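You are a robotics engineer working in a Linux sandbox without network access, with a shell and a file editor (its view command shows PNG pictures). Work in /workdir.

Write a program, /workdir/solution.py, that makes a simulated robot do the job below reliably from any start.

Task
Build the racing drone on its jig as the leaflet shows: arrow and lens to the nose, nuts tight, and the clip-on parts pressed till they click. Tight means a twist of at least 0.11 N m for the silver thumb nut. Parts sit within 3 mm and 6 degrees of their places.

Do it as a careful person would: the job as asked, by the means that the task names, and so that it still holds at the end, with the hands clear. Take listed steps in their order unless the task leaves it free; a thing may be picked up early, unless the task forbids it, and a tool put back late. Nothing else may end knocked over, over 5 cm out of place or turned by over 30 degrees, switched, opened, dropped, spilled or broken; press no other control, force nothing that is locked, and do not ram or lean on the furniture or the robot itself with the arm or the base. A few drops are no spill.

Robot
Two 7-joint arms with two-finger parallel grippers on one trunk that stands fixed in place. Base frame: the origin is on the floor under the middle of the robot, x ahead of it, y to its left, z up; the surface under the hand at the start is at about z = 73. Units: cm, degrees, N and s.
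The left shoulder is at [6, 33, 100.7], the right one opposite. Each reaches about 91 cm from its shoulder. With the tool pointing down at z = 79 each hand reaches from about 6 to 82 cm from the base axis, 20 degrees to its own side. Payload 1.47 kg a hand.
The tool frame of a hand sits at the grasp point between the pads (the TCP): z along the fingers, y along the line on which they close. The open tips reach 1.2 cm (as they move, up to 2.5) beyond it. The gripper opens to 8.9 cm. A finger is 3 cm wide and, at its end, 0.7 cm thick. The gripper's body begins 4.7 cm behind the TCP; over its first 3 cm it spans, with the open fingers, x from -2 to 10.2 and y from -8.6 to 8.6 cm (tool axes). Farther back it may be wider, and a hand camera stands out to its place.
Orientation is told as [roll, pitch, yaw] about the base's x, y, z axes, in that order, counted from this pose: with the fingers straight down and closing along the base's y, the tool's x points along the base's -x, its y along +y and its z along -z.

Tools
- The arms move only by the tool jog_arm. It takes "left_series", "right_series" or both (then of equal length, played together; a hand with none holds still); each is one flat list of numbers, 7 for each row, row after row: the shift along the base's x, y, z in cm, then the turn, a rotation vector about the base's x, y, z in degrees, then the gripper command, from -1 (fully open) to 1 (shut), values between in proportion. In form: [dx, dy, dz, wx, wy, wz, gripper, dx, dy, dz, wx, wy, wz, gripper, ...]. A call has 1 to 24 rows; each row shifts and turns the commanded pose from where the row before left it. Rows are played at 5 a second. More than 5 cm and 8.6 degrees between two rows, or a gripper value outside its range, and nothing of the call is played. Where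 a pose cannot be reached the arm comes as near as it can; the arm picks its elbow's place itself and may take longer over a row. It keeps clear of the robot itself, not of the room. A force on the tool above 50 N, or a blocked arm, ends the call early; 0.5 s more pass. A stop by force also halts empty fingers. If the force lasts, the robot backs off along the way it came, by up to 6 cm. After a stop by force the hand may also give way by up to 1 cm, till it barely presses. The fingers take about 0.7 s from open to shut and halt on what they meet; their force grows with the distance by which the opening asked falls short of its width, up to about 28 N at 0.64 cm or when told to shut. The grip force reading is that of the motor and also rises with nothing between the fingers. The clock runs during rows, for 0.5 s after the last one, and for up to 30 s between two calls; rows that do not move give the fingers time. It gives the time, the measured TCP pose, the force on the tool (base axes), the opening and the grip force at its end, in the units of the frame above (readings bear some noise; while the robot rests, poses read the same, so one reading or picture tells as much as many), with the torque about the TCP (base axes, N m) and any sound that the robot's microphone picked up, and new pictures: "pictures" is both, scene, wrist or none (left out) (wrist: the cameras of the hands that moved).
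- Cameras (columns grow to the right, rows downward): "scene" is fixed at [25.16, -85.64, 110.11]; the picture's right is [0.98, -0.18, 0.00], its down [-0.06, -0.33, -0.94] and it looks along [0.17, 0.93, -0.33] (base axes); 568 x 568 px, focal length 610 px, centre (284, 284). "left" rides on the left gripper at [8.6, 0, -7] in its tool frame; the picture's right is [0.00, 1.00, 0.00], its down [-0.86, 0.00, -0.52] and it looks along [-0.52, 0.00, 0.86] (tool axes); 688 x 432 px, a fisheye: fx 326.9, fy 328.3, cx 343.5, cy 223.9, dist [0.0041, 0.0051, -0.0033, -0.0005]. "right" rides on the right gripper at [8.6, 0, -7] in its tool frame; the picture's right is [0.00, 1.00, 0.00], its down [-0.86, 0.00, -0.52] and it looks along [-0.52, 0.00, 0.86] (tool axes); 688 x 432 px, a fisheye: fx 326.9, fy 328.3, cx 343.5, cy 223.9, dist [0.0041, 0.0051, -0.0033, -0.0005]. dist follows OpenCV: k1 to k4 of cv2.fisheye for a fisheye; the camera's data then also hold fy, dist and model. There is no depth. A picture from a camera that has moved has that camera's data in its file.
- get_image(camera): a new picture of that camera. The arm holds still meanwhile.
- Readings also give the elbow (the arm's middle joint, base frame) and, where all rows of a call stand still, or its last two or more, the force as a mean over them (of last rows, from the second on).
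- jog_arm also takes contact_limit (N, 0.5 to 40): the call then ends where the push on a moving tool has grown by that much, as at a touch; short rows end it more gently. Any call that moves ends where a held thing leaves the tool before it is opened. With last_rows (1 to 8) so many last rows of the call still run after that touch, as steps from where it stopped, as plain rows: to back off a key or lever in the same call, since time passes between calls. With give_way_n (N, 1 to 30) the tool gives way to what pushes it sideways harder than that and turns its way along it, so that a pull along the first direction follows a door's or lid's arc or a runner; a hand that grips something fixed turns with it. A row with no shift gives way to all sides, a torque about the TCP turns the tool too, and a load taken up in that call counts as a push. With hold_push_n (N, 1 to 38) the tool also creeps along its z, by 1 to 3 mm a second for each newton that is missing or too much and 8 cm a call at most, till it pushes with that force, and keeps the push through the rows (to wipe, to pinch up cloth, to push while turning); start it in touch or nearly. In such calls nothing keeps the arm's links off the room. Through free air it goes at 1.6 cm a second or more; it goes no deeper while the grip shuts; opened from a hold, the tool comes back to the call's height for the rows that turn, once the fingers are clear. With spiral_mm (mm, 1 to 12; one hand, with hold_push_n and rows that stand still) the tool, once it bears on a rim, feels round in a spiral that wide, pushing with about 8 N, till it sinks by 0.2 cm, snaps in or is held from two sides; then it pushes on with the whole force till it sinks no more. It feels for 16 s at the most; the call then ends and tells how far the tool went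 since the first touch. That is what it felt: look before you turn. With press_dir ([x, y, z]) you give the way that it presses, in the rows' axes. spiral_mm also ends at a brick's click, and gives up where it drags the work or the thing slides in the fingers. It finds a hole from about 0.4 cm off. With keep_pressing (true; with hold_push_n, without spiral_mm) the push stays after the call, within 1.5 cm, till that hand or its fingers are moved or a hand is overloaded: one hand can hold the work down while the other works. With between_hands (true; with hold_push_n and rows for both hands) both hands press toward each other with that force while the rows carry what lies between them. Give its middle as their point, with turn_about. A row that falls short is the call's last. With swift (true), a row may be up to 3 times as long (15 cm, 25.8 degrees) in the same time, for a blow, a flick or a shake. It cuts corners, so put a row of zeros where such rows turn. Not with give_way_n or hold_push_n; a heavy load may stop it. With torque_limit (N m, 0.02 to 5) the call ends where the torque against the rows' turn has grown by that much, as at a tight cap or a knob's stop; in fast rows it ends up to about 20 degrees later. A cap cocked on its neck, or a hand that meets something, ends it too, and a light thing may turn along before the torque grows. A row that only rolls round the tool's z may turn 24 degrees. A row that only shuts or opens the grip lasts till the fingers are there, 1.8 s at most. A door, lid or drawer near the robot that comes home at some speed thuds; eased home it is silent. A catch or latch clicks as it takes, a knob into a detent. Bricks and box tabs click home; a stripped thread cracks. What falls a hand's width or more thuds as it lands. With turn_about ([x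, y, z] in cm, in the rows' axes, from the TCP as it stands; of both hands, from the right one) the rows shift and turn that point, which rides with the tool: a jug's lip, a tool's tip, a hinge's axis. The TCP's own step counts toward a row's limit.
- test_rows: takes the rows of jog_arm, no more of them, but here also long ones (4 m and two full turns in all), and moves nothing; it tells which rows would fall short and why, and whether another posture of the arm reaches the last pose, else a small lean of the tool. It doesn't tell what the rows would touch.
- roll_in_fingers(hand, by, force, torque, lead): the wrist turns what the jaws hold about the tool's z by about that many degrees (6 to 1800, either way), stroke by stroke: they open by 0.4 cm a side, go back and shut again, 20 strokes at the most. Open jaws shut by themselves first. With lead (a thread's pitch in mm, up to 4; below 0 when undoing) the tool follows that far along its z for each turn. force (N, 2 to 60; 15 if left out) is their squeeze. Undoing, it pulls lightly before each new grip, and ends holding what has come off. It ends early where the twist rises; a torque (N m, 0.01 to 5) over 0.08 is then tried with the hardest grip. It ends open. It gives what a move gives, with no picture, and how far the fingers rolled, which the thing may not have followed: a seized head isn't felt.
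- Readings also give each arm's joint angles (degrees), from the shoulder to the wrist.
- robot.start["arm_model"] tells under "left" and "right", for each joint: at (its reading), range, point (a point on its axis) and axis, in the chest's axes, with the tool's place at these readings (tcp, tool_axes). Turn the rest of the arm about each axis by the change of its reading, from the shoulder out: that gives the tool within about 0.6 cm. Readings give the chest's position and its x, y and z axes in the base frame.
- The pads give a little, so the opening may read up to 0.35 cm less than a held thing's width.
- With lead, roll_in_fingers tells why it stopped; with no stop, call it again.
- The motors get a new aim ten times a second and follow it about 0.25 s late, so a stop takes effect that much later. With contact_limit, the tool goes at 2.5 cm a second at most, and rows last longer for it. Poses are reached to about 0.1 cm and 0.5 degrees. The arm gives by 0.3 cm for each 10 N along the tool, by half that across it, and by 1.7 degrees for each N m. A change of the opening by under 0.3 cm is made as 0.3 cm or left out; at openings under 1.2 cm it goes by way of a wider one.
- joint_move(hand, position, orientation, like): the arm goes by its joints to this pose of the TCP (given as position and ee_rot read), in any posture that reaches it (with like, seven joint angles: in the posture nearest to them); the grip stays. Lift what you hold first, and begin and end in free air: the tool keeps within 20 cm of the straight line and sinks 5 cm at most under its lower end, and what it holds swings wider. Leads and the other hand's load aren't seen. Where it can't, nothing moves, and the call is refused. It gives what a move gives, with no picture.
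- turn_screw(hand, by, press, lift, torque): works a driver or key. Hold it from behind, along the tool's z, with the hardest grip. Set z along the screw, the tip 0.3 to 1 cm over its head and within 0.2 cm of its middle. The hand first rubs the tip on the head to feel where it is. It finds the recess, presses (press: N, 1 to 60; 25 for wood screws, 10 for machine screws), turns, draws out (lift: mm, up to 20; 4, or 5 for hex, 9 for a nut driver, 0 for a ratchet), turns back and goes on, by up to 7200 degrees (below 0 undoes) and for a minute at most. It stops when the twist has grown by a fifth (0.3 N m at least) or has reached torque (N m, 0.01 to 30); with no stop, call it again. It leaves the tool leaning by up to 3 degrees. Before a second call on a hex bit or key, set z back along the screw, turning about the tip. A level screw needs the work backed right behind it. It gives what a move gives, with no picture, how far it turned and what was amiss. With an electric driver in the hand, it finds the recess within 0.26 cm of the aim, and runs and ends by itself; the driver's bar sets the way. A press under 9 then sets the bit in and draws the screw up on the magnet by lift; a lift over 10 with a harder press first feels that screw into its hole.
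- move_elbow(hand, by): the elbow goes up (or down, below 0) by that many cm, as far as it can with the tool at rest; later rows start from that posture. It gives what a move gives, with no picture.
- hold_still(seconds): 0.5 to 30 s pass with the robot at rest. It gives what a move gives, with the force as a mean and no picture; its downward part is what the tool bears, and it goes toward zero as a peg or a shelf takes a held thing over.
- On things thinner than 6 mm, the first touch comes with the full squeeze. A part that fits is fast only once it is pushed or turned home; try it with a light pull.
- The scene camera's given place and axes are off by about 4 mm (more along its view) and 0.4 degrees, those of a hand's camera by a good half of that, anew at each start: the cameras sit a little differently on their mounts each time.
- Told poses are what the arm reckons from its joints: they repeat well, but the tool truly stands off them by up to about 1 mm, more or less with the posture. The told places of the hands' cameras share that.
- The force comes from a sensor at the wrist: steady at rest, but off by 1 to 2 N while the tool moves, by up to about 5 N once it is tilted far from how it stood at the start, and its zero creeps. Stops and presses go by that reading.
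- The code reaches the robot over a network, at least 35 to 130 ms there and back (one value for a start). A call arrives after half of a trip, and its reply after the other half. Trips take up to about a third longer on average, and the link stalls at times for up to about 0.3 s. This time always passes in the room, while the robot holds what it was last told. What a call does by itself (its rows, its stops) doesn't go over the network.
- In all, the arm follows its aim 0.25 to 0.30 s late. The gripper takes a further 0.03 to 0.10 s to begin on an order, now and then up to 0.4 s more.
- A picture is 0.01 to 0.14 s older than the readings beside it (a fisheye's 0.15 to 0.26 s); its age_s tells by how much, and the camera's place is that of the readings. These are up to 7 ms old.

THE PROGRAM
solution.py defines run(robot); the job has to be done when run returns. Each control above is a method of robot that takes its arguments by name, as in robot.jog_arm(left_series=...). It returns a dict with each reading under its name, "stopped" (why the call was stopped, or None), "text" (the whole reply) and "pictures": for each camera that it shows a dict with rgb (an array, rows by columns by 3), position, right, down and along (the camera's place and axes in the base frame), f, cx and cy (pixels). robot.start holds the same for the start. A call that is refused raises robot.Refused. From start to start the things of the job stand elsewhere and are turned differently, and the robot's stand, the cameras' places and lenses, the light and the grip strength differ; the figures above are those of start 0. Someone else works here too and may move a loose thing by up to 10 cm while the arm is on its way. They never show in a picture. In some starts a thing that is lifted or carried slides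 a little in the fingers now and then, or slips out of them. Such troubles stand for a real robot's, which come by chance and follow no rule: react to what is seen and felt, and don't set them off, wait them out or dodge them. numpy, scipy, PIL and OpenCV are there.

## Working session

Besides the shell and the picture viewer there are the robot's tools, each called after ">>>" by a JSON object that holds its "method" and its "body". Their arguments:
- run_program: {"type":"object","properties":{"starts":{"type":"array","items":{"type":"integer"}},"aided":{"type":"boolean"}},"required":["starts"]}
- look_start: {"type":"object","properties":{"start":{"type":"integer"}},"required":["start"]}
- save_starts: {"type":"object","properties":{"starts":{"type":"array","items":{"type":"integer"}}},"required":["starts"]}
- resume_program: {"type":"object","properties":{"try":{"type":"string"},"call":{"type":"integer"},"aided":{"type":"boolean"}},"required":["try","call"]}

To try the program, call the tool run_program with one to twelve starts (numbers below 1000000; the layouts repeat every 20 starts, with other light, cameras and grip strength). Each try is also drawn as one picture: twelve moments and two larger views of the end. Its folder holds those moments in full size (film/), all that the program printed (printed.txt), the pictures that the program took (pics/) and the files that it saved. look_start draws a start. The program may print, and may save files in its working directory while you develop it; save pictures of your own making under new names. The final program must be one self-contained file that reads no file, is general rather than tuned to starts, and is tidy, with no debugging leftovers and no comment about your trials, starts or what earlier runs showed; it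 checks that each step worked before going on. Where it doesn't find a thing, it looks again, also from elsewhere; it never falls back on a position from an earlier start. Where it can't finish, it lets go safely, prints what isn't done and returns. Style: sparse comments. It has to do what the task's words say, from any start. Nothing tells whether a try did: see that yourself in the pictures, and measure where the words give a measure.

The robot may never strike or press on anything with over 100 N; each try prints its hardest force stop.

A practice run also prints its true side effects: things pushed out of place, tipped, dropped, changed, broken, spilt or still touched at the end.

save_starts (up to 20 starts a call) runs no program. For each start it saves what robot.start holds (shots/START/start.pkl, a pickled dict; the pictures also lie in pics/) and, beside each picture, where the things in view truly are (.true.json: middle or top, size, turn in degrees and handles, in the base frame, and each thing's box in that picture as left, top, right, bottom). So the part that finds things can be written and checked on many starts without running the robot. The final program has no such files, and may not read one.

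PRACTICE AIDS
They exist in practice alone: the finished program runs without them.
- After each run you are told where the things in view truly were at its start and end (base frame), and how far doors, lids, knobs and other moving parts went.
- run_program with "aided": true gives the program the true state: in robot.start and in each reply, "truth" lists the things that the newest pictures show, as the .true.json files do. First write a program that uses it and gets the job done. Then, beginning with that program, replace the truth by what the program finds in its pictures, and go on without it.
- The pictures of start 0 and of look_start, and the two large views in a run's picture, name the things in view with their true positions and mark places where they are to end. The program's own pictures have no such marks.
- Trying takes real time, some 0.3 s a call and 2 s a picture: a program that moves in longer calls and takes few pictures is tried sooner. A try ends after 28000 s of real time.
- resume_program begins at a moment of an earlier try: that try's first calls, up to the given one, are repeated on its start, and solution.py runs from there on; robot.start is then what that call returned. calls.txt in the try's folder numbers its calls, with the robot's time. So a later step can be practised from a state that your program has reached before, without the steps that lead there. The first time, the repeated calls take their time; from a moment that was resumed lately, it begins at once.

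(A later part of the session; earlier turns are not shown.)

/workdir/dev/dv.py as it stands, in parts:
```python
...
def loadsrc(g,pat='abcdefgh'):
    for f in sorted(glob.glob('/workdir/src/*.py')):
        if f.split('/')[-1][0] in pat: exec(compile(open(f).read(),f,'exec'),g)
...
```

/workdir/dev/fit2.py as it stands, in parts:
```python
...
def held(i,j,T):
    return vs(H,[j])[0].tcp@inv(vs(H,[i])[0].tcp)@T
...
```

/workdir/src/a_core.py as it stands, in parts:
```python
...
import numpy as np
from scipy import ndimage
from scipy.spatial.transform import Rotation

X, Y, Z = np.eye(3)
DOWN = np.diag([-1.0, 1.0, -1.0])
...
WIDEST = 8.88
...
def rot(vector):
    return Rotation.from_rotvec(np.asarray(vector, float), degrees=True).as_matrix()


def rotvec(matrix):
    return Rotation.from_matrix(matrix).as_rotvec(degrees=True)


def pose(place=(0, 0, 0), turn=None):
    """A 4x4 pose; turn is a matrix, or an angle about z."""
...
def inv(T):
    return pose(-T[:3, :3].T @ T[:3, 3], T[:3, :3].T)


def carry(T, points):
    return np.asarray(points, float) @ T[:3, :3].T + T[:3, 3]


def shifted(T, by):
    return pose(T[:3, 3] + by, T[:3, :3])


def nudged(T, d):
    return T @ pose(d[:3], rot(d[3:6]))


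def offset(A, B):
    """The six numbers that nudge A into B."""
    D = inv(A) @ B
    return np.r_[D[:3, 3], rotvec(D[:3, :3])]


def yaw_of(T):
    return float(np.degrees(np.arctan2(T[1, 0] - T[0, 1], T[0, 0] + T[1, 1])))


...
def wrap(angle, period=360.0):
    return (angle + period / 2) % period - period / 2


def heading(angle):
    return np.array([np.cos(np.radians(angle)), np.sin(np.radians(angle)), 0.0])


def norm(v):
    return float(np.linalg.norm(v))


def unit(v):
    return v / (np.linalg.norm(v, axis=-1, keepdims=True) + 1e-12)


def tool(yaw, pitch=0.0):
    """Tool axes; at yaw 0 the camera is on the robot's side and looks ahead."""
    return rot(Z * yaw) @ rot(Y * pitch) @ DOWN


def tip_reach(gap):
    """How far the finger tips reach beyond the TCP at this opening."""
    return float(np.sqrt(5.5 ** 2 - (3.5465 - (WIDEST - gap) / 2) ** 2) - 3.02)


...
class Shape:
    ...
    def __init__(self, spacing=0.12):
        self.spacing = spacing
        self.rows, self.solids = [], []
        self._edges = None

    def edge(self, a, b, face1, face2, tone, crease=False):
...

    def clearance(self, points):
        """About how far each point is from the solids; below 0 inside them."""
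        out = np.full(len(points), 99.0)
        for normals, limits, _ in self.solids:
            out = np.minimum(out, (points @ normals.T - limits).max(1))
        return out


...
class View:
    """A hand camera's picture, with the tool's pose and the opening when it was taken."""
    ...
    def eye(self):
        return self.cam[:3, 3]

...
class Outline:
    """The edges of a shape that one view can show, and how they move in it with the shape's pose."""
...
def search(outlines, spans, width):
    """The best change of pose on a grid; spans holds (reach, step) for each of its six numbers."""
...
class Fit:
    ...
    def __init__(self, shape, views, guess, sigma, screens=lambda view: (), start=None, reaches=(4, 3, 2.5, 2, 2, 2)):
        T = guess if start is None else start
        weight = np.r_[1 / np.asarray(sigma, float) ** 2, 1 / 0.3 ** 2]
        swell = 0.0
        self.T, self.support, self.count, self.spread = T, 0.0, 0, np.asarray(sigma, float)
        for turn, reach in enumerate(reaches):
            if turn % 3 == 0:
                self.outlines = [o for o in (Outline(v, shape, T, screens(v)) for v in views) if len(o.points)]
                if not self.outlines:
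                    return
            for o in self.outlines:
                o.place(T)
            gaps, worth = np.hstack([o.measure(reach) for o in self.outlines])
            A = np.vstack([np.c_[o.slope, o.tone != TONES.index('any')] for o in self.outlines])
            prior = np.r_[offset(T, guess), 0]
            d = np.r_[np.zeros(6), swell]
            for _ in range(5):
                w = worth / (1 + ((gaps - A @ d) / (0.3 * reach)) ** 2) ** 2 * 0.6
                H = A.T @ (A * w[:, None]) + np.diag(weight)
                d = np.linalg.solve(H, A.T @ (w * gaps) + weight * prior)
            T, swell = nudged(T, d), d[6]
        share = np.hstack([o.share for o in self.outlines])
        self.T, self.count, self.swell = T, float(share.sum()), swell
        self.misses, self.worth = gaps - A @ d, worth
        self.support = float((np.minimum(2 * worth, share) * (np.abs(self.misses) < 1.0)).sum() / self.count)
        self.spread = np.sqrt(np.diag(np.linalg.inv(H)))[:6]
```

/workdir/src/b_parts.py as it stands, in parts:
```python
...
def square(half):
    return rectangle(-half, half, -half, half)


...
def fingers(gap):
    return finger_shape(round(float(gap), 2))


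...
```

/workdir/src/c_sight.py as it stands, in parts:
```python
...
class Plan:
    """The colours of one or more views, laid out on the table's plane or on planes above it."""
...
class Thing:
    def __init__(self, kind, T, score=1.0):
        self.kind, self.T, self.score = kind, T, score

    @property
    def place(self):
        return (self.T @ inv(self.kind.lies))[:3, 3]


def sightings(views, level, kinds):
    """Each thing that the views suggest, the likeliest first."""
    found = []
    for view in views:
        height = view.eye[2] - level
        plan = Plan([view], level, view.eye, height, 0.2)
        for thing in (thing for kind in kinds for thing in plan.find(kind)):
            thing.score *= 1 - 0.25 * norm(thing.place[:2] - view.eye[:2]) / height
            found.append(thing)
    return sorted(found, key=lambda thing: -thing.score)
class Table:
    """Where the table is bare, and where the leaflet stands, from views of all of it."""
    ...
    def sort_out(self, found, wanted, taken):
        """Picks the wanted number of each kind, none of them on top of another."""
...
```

View /workdir/view/a.png

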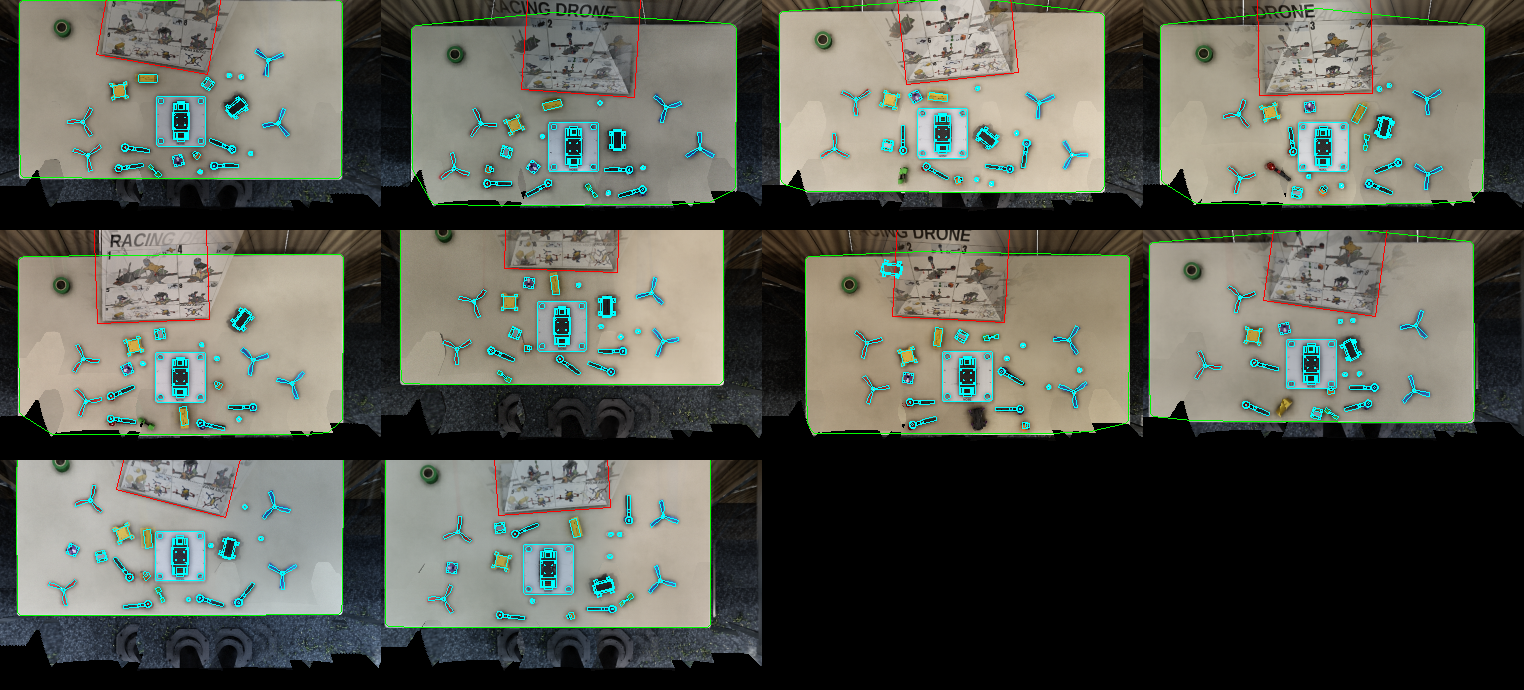

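```bash
cd /workdir
python - <<'E'
p='src/a_core.py'; s=open(p).read()
s=s.replace("self.T, self.support, self.count, self.spread = T, 0.0, 0, np.asarray(sigma, float)","self.T, self.support, self.count, self.cov = T, 0.0, 0, np.diag(np.square(sigma))")
s=s.replace("        self.spread = np.sqrt(np.diag(np.linalg.inv(H)))[:6]\n","        self.cov = np.linalg.inv(H)[:6, :6]\n")
s=s.replace("from scipy import ndimage\n","from scipy import ndimage\nfrom scipy.optimize import least_squares\n")
s=s.replace("""    def clearance(self, points):""","""    @property
    def cloud(self):
        \"\"\"Points along the solids' edges, about half a centimetre apart.\"\"\"
        if self._cloud is None:
            points = []
            for _, _, corners in self.solids:
                low, high = np.split(corners, 2)
                for a, b in zip(np.vstack([low, high, low]), np.vstack([np.roll(low, 1, 0), np.roll(high, 1, 0), high])):
                    points.append(np.linspace(a, b, int(min(norm(b - a) / 0.5, 12)) + 2))
            points = np.vstack(points)
            self._cloud = points[np.unique(np.rint(points / 0.15), axis=0, return_index=True)[1]]
        return self._cloud

    def clearance(self, points):""")
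s=s.replace("        self._edges = None\n","        self._edges = self._cloud = None\n")
open(p,'w').write(s)
E
cat > src/d_motion.py <<'E'


# ---------------------------------------------------------------- the robot

class Trouble(Exception):
    """A step didn't go as planned; the caller looks again and tries anew."""


class Dropped(Trouble):
    pass


def split_turn(T):
    """The tool's yaw, and the rotation vector by which it leans."""
    axis = np.cross(-Z, T[:3, 2])
    lean = unit(axis) * np.degrees(np.arctan2(norm(axis), -T[2, 2]))
    return yaw_of(rot(-lean) @ T[:3, :3] @ DOWN), lean


class Arm:
    """An arm's kinematics."""

    def __init__(self, start, side):
        model = start['arm_model'][side]
        chest = pose(start['chest position'], np.array(start['chest axes'], float).T)
        self.at, self.limits = np.array(model['at'], float), np.array(model['range'], float)
        self.points, self.axes = carry(chest, model['point']), unit(np.array(model['axis']) @ chest[:3, :3].T)
        self.tcp = chest @ pose(model['tcp'], Rotation.from_matrix(np.array(model['tool_axes']).T).as_matrix())
        self.shoulder = self.points[0]

    def forward(self, joints):
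        R, t = np.eye(3), np.zeros(3)
        points, axes = np.zeros((2, 7, 3))
        for i, turn in enumerate(rot(self.axes * (joints - self.at)[:, None])):
            points[i], axes[i] = R @ self.points[i] + t, R @ self.axes[i]
            R, t = R @ turn, t + R @ (self.points[i] - turn @ self.points[i])
        return pose(t, R) @ self.tcp, points, axes

    def bearing(self, T):
        return float(np.degrees(np.arctan2(*(T[:3, 3] - self.shoulder)[1::-1])))

    def distance(self, T):
        return norm((T[:3, 3] - self.shoulder)[:2])

    def twist(self, T):
        """How far the camera's side of the hand is turned away from straight outward."""
        return wrap(split_turn(T)[0] - 180 - self.bearing(T))

    def posture(self, T):
        """The joint angles, with the elbow straight above, that reach the pose; None if there are none."""
        joints = np.array([self.bearing(T) * np.sign(self.axes[0, 2]), 20, 0, 100, 0, 60,
                           -self.twist(T) * np.sign(self.axes[6] @ self.tcp[:3, 2])])
        free = [0, 1, 3, 4, 5, 6]
        for _ in range(30):
            now, points, axes = self.forward(joints)
            miss = np.r_[T[:3, 3] - now[:3, 3], 20 * np.radians(rotvec(T[:3, :3] @ now[:3, :3].T))]
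            if np.abs(miss).max() < 0.03:
                inside = (joints > self.limits[:, 0] + 6) & (joints < self.limits[:, 1] - 6)
                return joints if inside.all() else None
            J = np.vstack([np.cross(axes, now[:3, 3] - points).T, 20 * axes.T])[:, free]
            step = np.degrees(J.T @ np.linalg.solve(J @ J.T + 0.5 * np.eye(6), miss))
            joints[free] += step * min(1, 25 / np.abs(step).max())
        return None

    def reaches(self, T):
        farther = shifted(T, heading(self.bearing(T)) * 1.5)
        return 23 < self.distance(T) < 88 and abs(self.twist(T)) < 163 and self.posture(farther) is not None

    def path(self, start, goal):
        """Poses from start to goal, one for each row; the wrist turns the way that its range allows."""
        (yaw, lean), (end_yaw, end_lean) = split_turn(start), split_turn(goal)
        turn = wrap(end_yaw - yaw)
        if abs(turn) > 20:
            turn = self.twist(goal) - self.twist(start) + wrap(self.bearing(goal) - self.bearing(start))
        shift = goal[:3, 3] - start[:3, 3]
        count = int(max(norm(shift) / 3.5, (abs(turn) + norm(end_lean - lean)) / 7.5)) + 1
        nearest = min(25, self.distance(start), self.distance(goal))
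        poses = []
        for s in np.arange(1, count + 1) / count:
            T = pose(start[:3, 3] + s * shift, rot(lean + s * (end_lean - lean)) @ tool(yaw + s * turn))
            poses.append(shifted(T, heading(self.bearing(T)) * max(nearest - self.distance(T), 0)))
        return poses


class Hand(Arm):
    def __init__(self, robot, readings, side):
        super().__init__(robot.start, side)
        self.robot, self.readings, self.side = robot, readings, side
        self.order = self.gap
        self.holding = None
        self.mount = np.zeros(6)

    def read(self, name):
        return np.array(self.readings[f'{self.side}_{name}'], float)

    @property
    def T(self):
        turn = Rotation.from_euler('xyz', self.read('ee_rot'), degrees=True).as_matrix()
        return pose(self.read('position'), turn @ DOWN)

    @property
    def gap(self):
        return float(self.read('finger_gap'))

    @property
    def force(self):
        return self.read('force')

    def call(self, name, **arguments):
        reply = getattr(self.robot, name)(**arguments)
        self.readings.update(reply)
        if self.holding and self.gap < 0.6 * self.holding:
            self.holding = None
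            raise Dropped('the part left the fingers')
        return reply

    def play(self, rows, **options):
        """Plays rows of shift and turn; tells whether they ran to their end."""
        grip = float(np.clip(1 - 2 * self.order / WIDEST, -1, 1))
        for first in range(0, len(rows), 24):
            series = [float(v) for row in rows[first:first + 24] for v in (*row, grip)]
            if self.call('jog_arm', **{self.side + '_series': series}, **options)['stopped']:
                return False
        return True

    def follow(self, poses, rest=1, **options):
        poses = [self.T] + poses
        rows = [np.r_[b[:3, 3] - a[:3, 3], rotvec(b[:3, :3] @ a[:3, :3].T)] for a, b in zip(poses, poses[1:])]
        return self.play(rows + [np.zeros(6)] * rest, **options)

    def go(self, goal, **options):
        return self.follow(self.path(self.T, goal), **options)

    def shift(self, by, step=3.5, **options):
        count = int(norm(by) / step) + 1
        return self.play([np.r_[by / count, 0, 0, 0]] * count, **options)

    def settle(self, goal, point=np.zeros(3), within=0.025, tries=5):
        """Corrects until the given point of the tool's frame, and the tool's turn, match the goal."""
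        for _ in range(tries):
            miss = carry(goal, point) - carry(self.T, point)
            if norm(miss * [1, 1, 0.4]) < within and norm(offset(self.T, goal)[3:]) < 10 * within:
                return
            self.go(goal)

    def jump(self, goal):
        """Goes by the joints, which also brings the elbow back to its best place."""
        joints = self.posture(goal)
        angles = Rotation.from_matrix(goal[:3, :3] @ DOWN).as_euler('xyz', degrees=True)
        try:
            self.call('joint_move', hand=self.side, position=goal[:3, 3].tolist(), orientation=angles.tolist(),
                      **({} if joints is None else {'like': joints.tolist()}))
        except self.robot.Refused:
            return False
        return True

    def open(self, gap):
        self.order, self.holding = min(gap, WIDEST), None
        self.play([np.zeros(6)] * 2)

    def shut(self):
        self.order = 0.0
        self.play([np.zeros(6)] * 2)

    def look(self):
        picture = self.robot.get_image(camera=self.side)['pictures'][self.side]
        return View(picture, self.T, self.gap, self.mount)
E
cat > dev/build.py <<'E'
import glob,sys
s=''.join(open(f).read() for f in sorted(glob.glob('/workdir/src/*.py')))
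for h in sys.argv[1:]: s+='\n\n'+open('/workdir/dev/'+h).read()
compile(s,'solution.py','exec'); open('/workdir/solution.py','w').write(s); print(len(s.split('\n')),'lines')
E
cd dev; cat > s6.py <<'E'
from dv import *; loadsrc(globals(),'abcd')
s=pickle.load(open('/workdir/shots/0/start.pkl','rb'))
for side in ('left','right'):
    a=Arm(s,side); print(a.shoulder); t=time.time()
    for z in (75,80,85,90):
      for pitch in (0,10,20,30):
        ok=[r for r in np.arange(15,90,.5) if a.posture(pose([a.shoulder[0]+r,a.shoulder[1],z],tool(180,pitch))) is not None]
        if side=='left':print(z,pitch,min(ok),max(ok),end=' | ')
    print(time.time()-t)
    for y in (0,90,180,270,20): print(y,a.twist(pose([50,10,80],tool(y))),a.posture(pose([50,10,80],tool(y))))
print(tool(180,20)[:,2], pickle.load(open('/workdir/runs/007_start1/pics.pkl','rb'))[0].keys())
E
python s6.py; tail -5 ../runs/007_start1/calls.txt | cut -c1-300
```

```text
[  5.977  33.002 100.71 ]
75 0 24.5 72.5 | 75 10 28.5 76.5 | 75 20 31.5 80.0 | 75 30 33.5 83.0 | 80 0 24.0 72.0 | 80 10 28.5 76.5 | 80 20 32.5 80.5 | 80 30 35.5 83.5 | 85 0 21.5 71.5 | 85 10 27.0 76.0 | 85 20 31.5 80.0 | 85 30 35.5 83.5 | 90 0 16.5 71.0 | 90 10 23.0 75.5 | 90 20 29.0 79.5 | 90 30 34.0 83.5 | 3.411541223526001
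0 -152.4126481044477 [  27.608   19.329    0.     122.09     0.001   38.579 -152.417]
90 -62.41264810444771 [ 27.61   19.33    0.    122.088   0.001  38.58  -62.415]
180 27.587351895552302 [ 27.609  19.333   0.    122.084   0.001  38.581  27.584]
270 117.58735189555227 [ 27.607  19.331   0.    122.086   0.001  38.581 117.582]
20 -132.4126481044477 [  27.608   19.329    0.     122.09     0.001   38.579 -132.416]
[  6.003 -32.998 100.71 ]
3.370314836502075
0 135.65805874344306 [  44.311   38.778    0.      90.309    0.003   50.914 -135.659]
90 -134.34194125655696 [ 44.314  38.775   0.     90.313   0.003  50.912 134.344]
180 -44.341941256556936 [44.312 38.77   0.    90.322  0.003 50.909 44.343]
270 45.658058743443064 [ 44.31   38.773   0.     90.317   0.003  50.91  -45.66 ]
20 155.65805874344306 [  44.312   38.778    0.      90.308    0.003   50.914 -155.658]
[ 0.342 -0.    -0.94 ] dict_keys(['position', 'right', 'down', 'along', 'f', 'cx', 'cy', 'fy', 'dist', 'model', 'age_s', 'rgb', 'tag', 'hand', 'tcp', 'R'])
20 28.3 s jog_arm
21 28.4 s get_image
22 30.5 s jog_arm
23 31.3 s jog_arm
24 31.5 s get_image
```

```bash
cd /workdir; cat > src/e_plan.py <<'E'


# ---------------------------------------------------------------- grips

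class Grip:
    """A hold on a part: the finger tips are at (x, 0, z) of the frame in which it lies on the table."""

    def __init__(self, width, x, z, yaw, pitch=0.0, builds=True):
        self.width, self.pitch, self.builds = width, pitch, builds
        axes = tool(yaw, pitch)
        tips = np.array([x, 0, z + 1.5 * abs(np.sin(np.radians(pitch)))])
        self.T = pose(tips - axes[:, 2] * tip_reach(width), axes)


def grips(width, x, z, yaws, steepest, builds=True):
    """Grips at these yaws, upright or leaning; those that lean by more than steepest only serve to fetch."""
    return [Grip(width, x, z, yaw, pitch, builds and abs(pitch) <= steepest)
            for yaw in yaws for pitch in (0, 10, -10, 20, -20, 32, -32)]


QUARTERS, EIGHTHS = (0, 90, 180, 270), range(0, 360, 45)
GRIPS = {
    CLAMP: grips(5.49, 0, 0.85, QUARTERS, 0), SPEED: grips(4.09, 0, 0.06, QUARTERS, 0),
    FLIGHT: grips(4.09, 0, 0.06, QUARTERS, 0), POD: grips(2.6, 0, 1.0, (0, 180), 10),
    DECK: grips(5.49, 0, 2.0, (0, 180), 0), NUT: grips(1.77, 0, 0.6, range(0, 360, 30), 0),
    BATTERY: grips(2.9, 0, 1.5, (0, 180), 10) + grips(7.38, 0, 1.5, (90, 270), 0, False),
    ANTENNA: grips(1.8, -2.0, 0.25, (0, 180), 0, False)}
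for _kind in ARMS.values():
    GRIPS[_kind] = (grips(1.47, 3.5, 0.08, [0], 10) + grips(1.47, 3.5, 0.08, [180], 0, False)
                    + grips(2.7, MOTOR, 1.0, (45, 90, 135, 225, 270, 315), 0, False))
for _kind in PROPELLERS.values():
    GRIPS[_kind] = grips(1.36, 0, 0.82, range(0, 360, 30), 10)


def hand_clearance(T, gap, things):
    """How far the fingers, and how far the hand's body, stay from the things."""
    out = []
    for part in (fingers(gap), BODY):
        least = 9.0
        for thing in things:
            between = inv(T) @ thing.T
            if norm(between[:3, 3]) < thing.kind.radius + (14 if part is not BODY else 24):
                least = min(least, part.clearance(carry(between, thing.kind.shape.cloud)).min())
        out.append(least)
    return out
E
cat > src/f_task.py <<'E'


# ---------------------------------------------------------------- the job

LOOSE = [0.5, 0.5, 0.5, 1, 1, 3]


class Bench:
    def __init__(self, robot):
        self.readings = dict(robot.start)
        self.hands = [Hand(robot, self.readings, side) for side in ('left', 'right')]
        self.active = None
        self.level = 73.0
        self.table = self.jig = None
        self.loose, self.built, self.fixed = [], [], []

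    # ------------------------------------------------------------ getting about

    def park(self, hand):
        return pose([28, 56 * np.sign(hand.shoulder[1]), self.level + 36], tool(180))

    def use(self, hand):
        if self.active not in (None, hand):
            self.travel(self.active, self.park(self.active))
        self.active = hand

    def lowest(self, T, gap):
        return carry(T, np.vstack([fingers(gap).corners, BODY.corners]))[:, 2].min()

    def raised(self, T, gap, hang=0.0):
        """The pose, or the nearest above it at which the hand and what hangs from it clear all parts."""
        return shifted(T, Z * max(0.0, self.level + 9.5 + hang - self.lowest(T, gap)))

    def leaflet_room(self, T, gap):
        if self.table is None:
            return 9.0
        return self.table.leaflet.clearance(carry(T, np.vstack([fingers(gap).corners, BODY.cloud]))).min()

    def travel(self, hand, goal, hang=0.0):
        """Goes up, across and down to the goal, round or over the leaflet."""
        now = hand.T
        up, over = self.raised(now, hand.gap, hang), self.raised(goal, hand.gap, hang)
        back = [shifted(T, -heading(hand.bearing(T)) * max(hand.distance(T) - 40, 0)) for T in (up, over)]
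        high = [shifted(T, Z * max(self.level + 36 + hang - T[2, 3], 0)) for T in (up, over)]
        for via in ([], back[:1], back[1:], back, high):
            stops = [up] + via + [over]
            across = [T for a, b in zip(stops, stops[1:]) for T in hand.path(a, b)]
            if all(self.leaflet_room(T, hand.gap) > 2.0 for T in across[:-1]):
                break
        poses = hand.path(now, up) + [up] if up[2, 3] > now[2, 3] + 0.3 else []
        poses += across + ([over] + hand.path(over, goal) if over[2, 3] > goal[2, 3] + 0.01 else [])
        if not hand.follow(poses, rest=2):
            raise Trouble('the arm was stopped on its way')

    def look_down(self, hand, spot, height):
        """A picture with the spot well in view, clear of the fingers."""
        self.use(hand)
        for yaw, pitch in ((180, 15), (180, 31), (135, 15), (225, 15), (90, 15), (270, 15)):
            R = tool(yaw, pitch)
            T = pose(np.r_[spot[:2], self.level + height] - R @ CAMERA, R)
            if hand.posture(T) is not None and hand.distance(T) > 17:
                self.travel(hand, T)
                return hand.look()
        return None

    def nearest(self, spot):
        return min(self.hands, key=lambda hand: norm((hand.shoulder - spot)[:2]))

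    # ------------------------------------------------------------ looking

    def screens(self, view, things=(), held=None):
        out = [(fingers(view.gap), view.tcp, 0.12)] + [(t.kind.shape, t.T, 0.08) for t in things]
        return out + ([(held.kind.shape, held.T, 0.12)] if held else [])

    def match(self, shape, view, guess, sigma, reach, turn, screens=()):
        """Fits the shape after a search of the given reach and turn about the guess's z."""
        start = guess
        for span, angle, width in ((reach, turn, 2.5), (reach / 4, turn / 4, 1.2)):
            outline = Outline(view, shape, start, screens, 250)
            if len(outline.points):
                spans = [(span, span / 7)] * 2 + [(0, 0)] * 3 + [(angle, angle / 4)]
                start = nudged(start, search([outline], spans, width))
        return Fit(shape, [view], guess, sigma, lambda _: screens, start)

    def find_jig(self):
        for x, y in ((52, 8), (40, 8), (64, 8), (52, 30), (52, -15)):
            view = self.look_down(self.nearest(np.array([x, y, 0])), (x, y), 42)
            found = sightings([view], self.level, [JIG]) if view else []
            if found and found[0].score > 0.4:
                fit = self.match(JIG.shape, view, found[0].T, [1, 1, 0.02, 0.01, 0.01, 5], 0.8, 6, self.screens(view))
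                self.jig = Thing(JIG, fit.T)
                return
        raise Trouble('the jig is not to be seen')

    def calibrate(self, hand):
        """Finds how the camera sits on the hand, from its own fingers and from the jig seen from several sides."""
        self.use(hand)
        middle = carry(self.jig.T, [0, 0, 2])
        outward = hand.bearing(self.jig.T) + 180
        sights = []
        for twist, pitch in ((-135, 0), (-70, 20), (0, 0), (0, 40), (70, 20), (135, 0)):
            R = tool(outward + twist, pitch)
            T = pose(middle - R @ (CAMERA + 23 * rot(Y * 10) @ SIGHT), R)
            if hand.reaches(T) and self.leaflet_room(T, WIDEST) > 2:
                self.travel(hand, T)
                view = hand.look()
                fit = self.match(JIG.shape, view, self.jig.T, LOOSE, 0.8, 2, self.screens(view))
                if fit.support > 0.35:
                    sights.append((view, fit, None, [0.04] * 3 + [0.06] * 3))
                fit = self.match(fingers(view.gap), view, view.tcp, [0.3] * 3 + [0.4] * 3, 0.5, 0)
                if fit.support > 0.35:
                    sights.append((view, fit, view.tcp, [0.05] * 3 + [0.2] * 3))
        terms = [(view.told, inv(view.cam) @ fit.T, known,
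                  np.linalg.inv(np.linalg.cholesky(fit.cov + np.diag(np.square(noise)))))
                 for view, fit, known, noise in sights]
        flat = pose(self.jig.T[:3, 3], yaw_of(self.jig.T))

        def misses(x):
            jig = nudged(flat, x[6:])
            return np.hstack([weight @ offset(nudged(told, x[:6]) @ seen, jig if known is None else known)
                              for told, seen, known, weight in terms] + [x / ([0.25] * 6 + [1, 1, 1, 0.03, 0.03, 2])])

        x = least_squares(misses, np.zeros(12), loss='soft_l1', diff_step=1e-4).x
        hand.mount, hand.jig = x[:6], nudged(flat, x[6:] * [1, 1, 1, 0, 0, 1])
        self.jig.T = hand.jig
        self.debug = sights, misses(x)

    def survey(self, wanted):
        """Looks over the whole table, and from other places too if that doesn't show all that is wanted."""
        views, found = [], []
        rounds = ([(11, -36), (-13, -36), (-13, -12), (11, -12), (11, 12), (-13, 12), (-13, 36), (11, 36)],
                  [(0, 46), (18, 24), (-2, 24), (-20, 24), (-20, 0), (19, 0), (18, -24), (-2, -24), (-20, -24), (0, -46)])
        for spots, height in zip(rounds, (42, 34)):
            spots = carry(self.jig.T, np.c_[spots, np.zeros(len(spots))])
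            new = [self.look_down(self.nearest(spot), spot, height) for spot in spots]
            new = [view for view in new if view]
            views += new
            if self.table is None:
                self.table = Table(views, self.level, self.jig.T)
            found = sorted(found + sightings(new, self.level, [k for k in wanted if wanted[k]]), key=lambda t: -t.score)
            self.loose = self.table.sort_out(found, wanted, [self.jig] + self.fixed)
            if sum(thing.score > 0.5 for thing in self.loose) == sum(wanted.values()):
                break
        self.views = views

    def start(self):
        for hand in self.hands:
            hand.open(WIDEST)
            if not hand.jump(self.park(hand)):
                self.travel(hand, self.park(hand))
        self.find_jig()
        self.survey(KIT)
        for hand in self.hands[::-1]:
            self.calibrate(hand)
E
cat > dev/h_cal.py <<'E'
import pickle
np.set_printoptions(precision=2,suppress=True,linewidth=170)
PICS=[]; TAG=['']
_look=Hand.look
def look(self):
    p=self.robot.get_image(camera=self.side)['pictures'][self.side]
    p=dict(p,tcp=self.T[:3,3],R=self.T[:3,:3],gap=self.gap,hand=self.side,tag=TAG[0],mount=self.mount.copy(),q=self.read('joint angles')); PICS.append(p)
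    return View(p,self.T,self.gap,self.mount)
Hand.look=look
def run(robot):
    b=Bench(robot)
    try:
        for hand in b.hands:
            hand.open(WIDEST); hand.jump(b.park(hand))
        b.find_jig(); TAG[0]='survey'; b.survey(KIT); TAG[0]='cal'
        print(len(b.views),len(b.loose),[(t.kind.name,round(t.score,2)) for t in b.loose[-2:]])
        for h in b.hands[::-1]:
            b.calibrate(h); print(h.side,h.mount,h.jig[:3,3],round(yaw_of(h.jig),2),len(b.debug[0]),'rms',np.sqrt((b.debug[1]**2).mean()).round(2))
        print('J3',np.round([p['q'][2] for p in PICS]).astype(int).tolist(),b.readings['clock'])
    finally: pickle.dump(PICS,open('pics.pkl','wb'))
E
python dev/build.py h_cal.py
```

```text
1198 lines
```

>>> {"method": "run_program", "body": {"starts": [0,8,9]}}

```text
start 0: the program ran to its end; ended at 101 s after 49 calls; force stops 0; side effects: none; picture: runs/008_start0/film.png
truly, at the start (base frame, cm): red motor arm middle [34.0, 32.0, 74.5], turned -77.0 degrees; blue motor arm middle [38.4, -20.7, 74.5], turned 179.0 degrees; red motor arm middle [75.0, 40.7, 74.5], turned -65.0 degrees; blue motor arm middle [40.9, 0.9, 74.5], turned -178.0 degrees; gold clamp plate middle [57.9, 29.1, 74.3], turned -107.0 degrees; green speed board middle [66.2, 39.9, 73.4], turned 169.0 degrees; purple flight board middle [47.5, 30.3, 73.4], turned -33.0 degrees; drone top deck middle [44.7, -13.0, 74.7], turned -179.0 degrees; orange camera pod middle [32.7, 14.6, 74.3], turned 37.0 degrees; green antenna mount middle [32.0, 20.6, 73.9], turned -174.0 degrees; silver thumb nut middle [33.7, 9.7, 73.6], turned -15.0 degrees; silver thumb nut middle [51.8, -0.3, 73.6], turned 22.0 degrees; silver thumb nut middle [52.5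, -12.0, 73.6], turned 124.0 degrees; silver thumb nut middle [64.9, -5.7, 73.6], turned 76.0 degrees; yellow clip-in battery middle [63.0, 14.2, 74.6], turned -165.0 degrees; red quick-release propeller middle [44.3, 45.9, 73.8], turned -14.0 degrees
truly, at the end (base frame, cm): red motor arm middle [34.0, 32.0, 74.5], turned -77.0 degrees; blue motor arm middle [38.4, -20.7, 74.5], turned 179.0 degrees; red motor arm middle [75.0, 40.7, 74.5], turned -65.0 degrees; blue motor arm middle [40.9, 0.9, 74.5], turned -178.0 degrees; gold clamp plate middle [57.9, 29.1, 74.3], turned -107.0 degrees; green speed board middle [66.2, 39.9, 73.4], turned 169.0 degrees; purple flight board middle [47.5, 30.3, 73.4], turned -33.0 degrees; drone top deck middle [44.7, -13.0, 74.7], turned -179.0 degrees; orange camera pod middle [32.7, 14.6, 74.3], turned 37.0 degrees; green antenna mount middle [32.0, 20.6, 73.9], turned -174.0 degrees; silver thumb nut middle [33.7, 9.7, 73.6], turned -15.0 degrees; silver thumb nut middle [51.8, -0.3, 73.6], turned 22.0 degrees; silver thumb nut middle [52.5, -12.0, 73.6], turned 124.0 degrees; silver thumb nut middle [64.9, -5.7, 73.6], turned 76.0 degrees; yellow clip-in battery middle [63.0, 14.2, 74.6], turned -165.0 degrees; red quick-release propeller middle [44.3, 45.9, 73.8], turned -14.0 degrees
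8 19 [('deck', np.float64(0.81)), ('battery', np.float64(0.66))]
right [ 0.11 -0.09  0.26  0.05  0.09  0.06] [48.35 12.96 73.03] 180.0 12 rms 0.71
left [ 0.1  -0.11 -0.05  0.11  0.07  0.15] [48.38 13.05 72.97] 179.98 12 rms 0.61
J3 [62, -2, 12, 32, 19, 54, 104, 45, 25, 106, 105, 124, 141, 140, 144, 24, 17, 20, -20, 88, 88] 100.8

start 8: the program ran to its end; ended at 137 s after 70 calls; force stops 0; side effects: none; picture: runs/008_start8/film.png
truly, at the start (base frame, cm): red motor arm middle [25.9, 31.4, 74.5], turned 86.0 degrees; blue motor arm middle [24.0, -4.6, 74.5], turned 81.0 degrees; red motor arm middle [37.5, 31.7, 74.5], turned 113.0 degrees; blue motor arm middle [31.0, -16.9, 74.5], turned -88.0 degrees; gold clamp plate middle [56.0, 26.5, 74.3], turned -78.0 degrees; green speed board middle [60.8, 16.0, 73.4], turned -85.0 degrees; purple flight board middle [46.8, 29.3, 73.4], turned -146.0 degrees; drone top deck middle [65.7, -16.4, 74.7], turned -129.0 degrees; orange camera pod middle [40.3, -7.2, 74.3], turned 144.0 degrees; green antenna mount middle [25.1, 21.0, 73.9], turned 59.0 degrees; silver thumb nut middle [56.4, -0.6, 73.6], turned -32.0 degrees; silver thumb nut middle [48.9, 22.9, 73.6], turned -112.0 degrees; silver thumb nut middle [26.5, -15.5, 73.6], turned -65.0 degrees; silver thumb nut middle [50.5, -6.7, 73.6], turned -53.0 degrees; yellow clip-in battery middle [28.1, 6.5, 74.6], turned -86.0 degrees; red quick-release propeller middle [34.4, 46.8, 73.8], turned 139.0 degrees
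truly, at the end (base frame, cm): red motor arm middle [25.9, 31.4, 74.5], turned 86.0 degrees; blue motor arm middle [24.0, -4.6, 74.5], turned 81.0 degrees; red motor arm middle [37.5, 31.7, 74.5], turned 113.0 degrees; blue motor arm middle [31.0, -16.9, 74.5], turned -88.0 degrees; gold clamp plate middle [56.0, 26.5, 74.3], turned -78.0 degrees; green speed board middle [60.8, 16.0, 73.4], turned -85.0 degrees; purple flight board middle [46.8, 29.3, 73.4], turned -146.0 degrees; drone top deck middle [65.7, -16.4, 74.7], turned -129.0 degrees; orange camera pod middle [40.3, -7.2, 74.3], turned 144.0 degrees; green antenna mount middle [25.1, 21.0, 73.9], turned 59.0 degrees; silver thumb nut middle [56.4, -0.6, 73.6], turned -32.0 degrees; silver thumb nut middle [48.9, 22.9, 73.6], turned -112.0 degrees; silver thumb nut middle [26.5, -15.5, 73.6], turned -65.0 degrees; silver thumb nut middle [50.5, -6.7, 73.6], turned -53.0 degrees; yellow clip-in battery middle [28.1, 6.5, 74.6], turned -86.0 degrees; red quick-release propeller middle [34.4, 46.8, 73.8], turned 139.0 degrees
18 19 [('blue arm', np.float64(0.78)), ('camera pod', np.float64(0.76))]
right [-0.02  0.07  0.31 -0.13  0.08 -0.05] [43.5   8.08 73.09] -179.94 12 rms 0.73
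left [ 0.12 -0.09 -0.02  0.21  0.04  0.07] [43.53  8.   73.03] -179.94 10 rms 0.56
J3 [62, -3, 11, 34, 24, 48, 75, 55, 22, 33, 39, 57, 81, 25, 34, -44, -23, -36, -47, 71, 90, 103, 91, 114, 118, -52, -56, -43, -31, -36] 136.5

start 9: the program ran to its end; ended at 91 s after 46 calls; force stops 0; side effects: none; picture: runs/008_start9/film.png
truly, at the start (base frame, cm): red motor arm middle [52.1, 32.4, 74.5], turned 69.0 degrees; blue motor arm middle [46.7, -8.4, 74.5], turned -109.0 degrees; red motor arm middle [47.8, 5.7, 74.5], turned 55.0 degrees; blue motor arm middle [53.6, -12.3, 74.5], turned -87.0 degrees; gold clamp plate middle [73.0, 29.0, 74.3], turned -93.0 degrees; green speed board middle [60.7, 26.8, 73.4], turned 65.0 degrees; purple flight board middle [80.8, 21.4, 73.4], turned 92.0 degrees; drone top deck middle [71.4, -10.5, 74.7], turned -88.0 degrees; orange camera pod middle [54.7, 21.8, 74.3], turned 8.0 degrees; green antenna mount middle [43.3, 31.2, 73.9], turned 52.0 degrees; silver thumb nut middle [63.3, -7.6, 73.6], turned -67.0 degrees; silver thumb nut middle [59.4, -15.8, 73.6], turned 159.0 degrees; silver thumb nut middle [61.7, -22.7, 73.6], turned 49.0 degrees; silver thumb nut middle [79.8, 1.4, 73.6], turned -75.0 degrees; yellow clip-in battery middle [80.0, 10.8, 74.6], turned 99.0 degrees; red quick-release propeller middle [53.3, 49.8, 73.8], turned -83.0 degrees
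truly, at the end (base frame, cm): red motor arm middle [52.1, 32.4, 74.5], turned 69.0 degrees; blue motor arm middle [46.7, -8.4, 74.5], turned -109.0 degrees; red motor arm middle [47.8, 5.7, 74.5], turned 55.0 degrees; blue motor arm middle [53.6, -12.3, 74.5], turned -87.0 degrees; gold clamp plate middle [73.0, 29.0, 74.3], turned -93.0 degrees; green speed board middle [60.7, 26.8, 73.4], turned 65.0 degrees; purple flight board middle [80.8, 21.4, 73.4], turned 92.0 degrees; drone top deck middle [71.4, -10.5, 74.7], turned -88.0 degrees; orange camera pod middle [54.7, 21.8, 74.3], turned 8.0 degrees; green antenna mount middle [43.3, 31.2, 73.9], turned 52.0 degrees; silver thumb nut middle [63.3, -7.6, 73.6], turned -67.0 degrees; silver thumb nut middle [59.4, -15.8, 73.6], turned 159.0 degrees; silver thumb nut middle [61.7, -22.7, 73.6], turned 49.0 degrees; silver thumb nut middle [79.8, 1.4, 73.6], turned -75.0 degrees; yellow clip-in battery middle [80.0, 10.8, 74.6], turned 99.0 degrees; red quick-release propeller middle [53.3, 49.8, 73.8], turned -83.0 degrees
8 19 [('blue arm', np.float64(0.67)), ('battery', np.float64(0.53))]
right [-0.02  0.06  0.15  0.26  0.05 -0.01] [63.57  8.04 73.04] -179.98 6 rms 0.68
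left [-0.34  0.16 -0.2  -0.06  0.01  0.09] [63.48  7.98 73.04] 179.99 12 rms 0.88
J3 [62, 48, 100, 30, 43, 44, 39, 70, 120, 113, 45, 106, 127, 134, 23, 20, 1, -4, -58, -58] 90.6
```

```bash
cd /workdir/dev; python - <<'E'
from dv import *; loadsrc(globals(),'abcd')
s=pickle.load(open('/workdir/shots/0/start.pkl','rb')); A={h:Arm(s,h) for h in ('left','right')}
for p in pickle.load(open('/workdir/runs/008_start0/pics.pkl','rb')):
    T=pose(p['tcp'],p['R']); a=A[p['hand']]; f,pts,_=a.forward(p['q'])
    print(p['hand'][0],p['tag'],np.round(p['tcp']),round(a.twist(T)),np.round(p['q']).astype(int),'elbow',np.round(pts[3]),np.round(f[:3,3]-p['tcp'],2))
E
```

```text
l  [ 46.   8. 106.] 33 [-42 -33  62 117  26  67  12] elbow [ -1.  20. 127.] [-0.02  0.07 -0.02]
l survey [ 31.  49. 106.] -34 [-38 -48  -2 144   9  72 -42] elbow [ -8.  22. 124.] [-0.05  0.03  0.04]
l survey [ 55.  49. 106.] -19 [-34  -5  12 111   8  59 -24] elbow [  9.  34. 130.] [-0.06  0.05 -0.01]
l survey [ 55.  25. 106.] 9 [-25 -11  32 116   4  59   6] elbow [  6.  30. 130.] [-0.04  0.01  0.02]
l survey [ 31.  25. 106.] 18 [-11 -62  19 148  17  78  -1] elbow [-17.  27. 119.] [-0.03  0.03 -0.03]
l survey [ 31.   1. 106.] 52 [-16 -47  54 124  29  75  27] elbow [-11.  24. 123.] [ 0.03  0.07 -0.04]
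l survey [ 55.   1. 106.] 33 [-83 -28 104  92  22  68  19] elbow [  9.  18. 126.] [-0.02 -0.02  0.07]
r survey [ 55. -23. 106.] -12 [-36 -11  45 114   6  59   8] elbow [  7. -29. 130.] [ 0.07 -0.05  0.03]
r survey [ 31. -23. 106.] -22 [-16 -63  25 146  23  80  -2] elbow [-17. -24. 118.] [0.02 0.03 0.06]
r cal [48. 14. 90.] -135 [-89 -60 106  77  56  83 108] elbow [ 11.  -7. 114.] [ 0.05  0.01 -0.01]
r cal [43. 15. 88.] -75 [-70 -60 105  92  42  64  55] elbow [  2.  -7. 114.] [0.03 0.02 0.04]
r cal [48. 13. 90.] 0 [-95 -47 124  81  39  73 -21] elbow [ 12. -10. 119.] [0.02 0.   0.05]
r cal [42.  6. 86.] 0 [ -85  -17  141  129  115    2 -101] elbow [  8. -20. 128.] [ 0.01 -0.03 -0.03]
r cal [51.  9. 88.] 75 [-113  -36  140   91   47   66 -106] elbow [ 17. -16. 122.] [-0.02  0.07 -0.01]
r cal [48. 13. 89.] 135 [-107  -40  144   80   24   68 -148] elbow [ 16. -13. 120.] [0.03 0.03 0.03]
l cal [49. 13. 89.] -135 [   2    6   24  124   -3   51 -133] elbow [ 14.  31. 129.] [-0.    0.04 -0.01]
l cal [49. 18. 89.] -77 [  -5    2   17  130   26   48 -102] elbow [ 12.  32. 130.] [0.02 0.03 0.02]
l cal [48. 13. 89.] 0 [  6   5  20 124  -2  51   2] elbow [ 13.  30. 130.] [-0.01  0.    0.01]
l cal [40. 17. 86.] 0 [ 52 -14 -20 176  20 -24 -16] elbow [  6.  36. 130.] [-0.07  0.02 -0.03]
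l cal [45.  9. 88.] 76 [-57 -51  88 129  40  54  53] elbow [ -2.  11. 119.] [-0.05  0.04  0.  ]
l cal [48. 13. 89.] 135 [-78 -49  88 119  53  73  98] elbow [  6.  10. 120.] [0.01 0.05 0.06]
```

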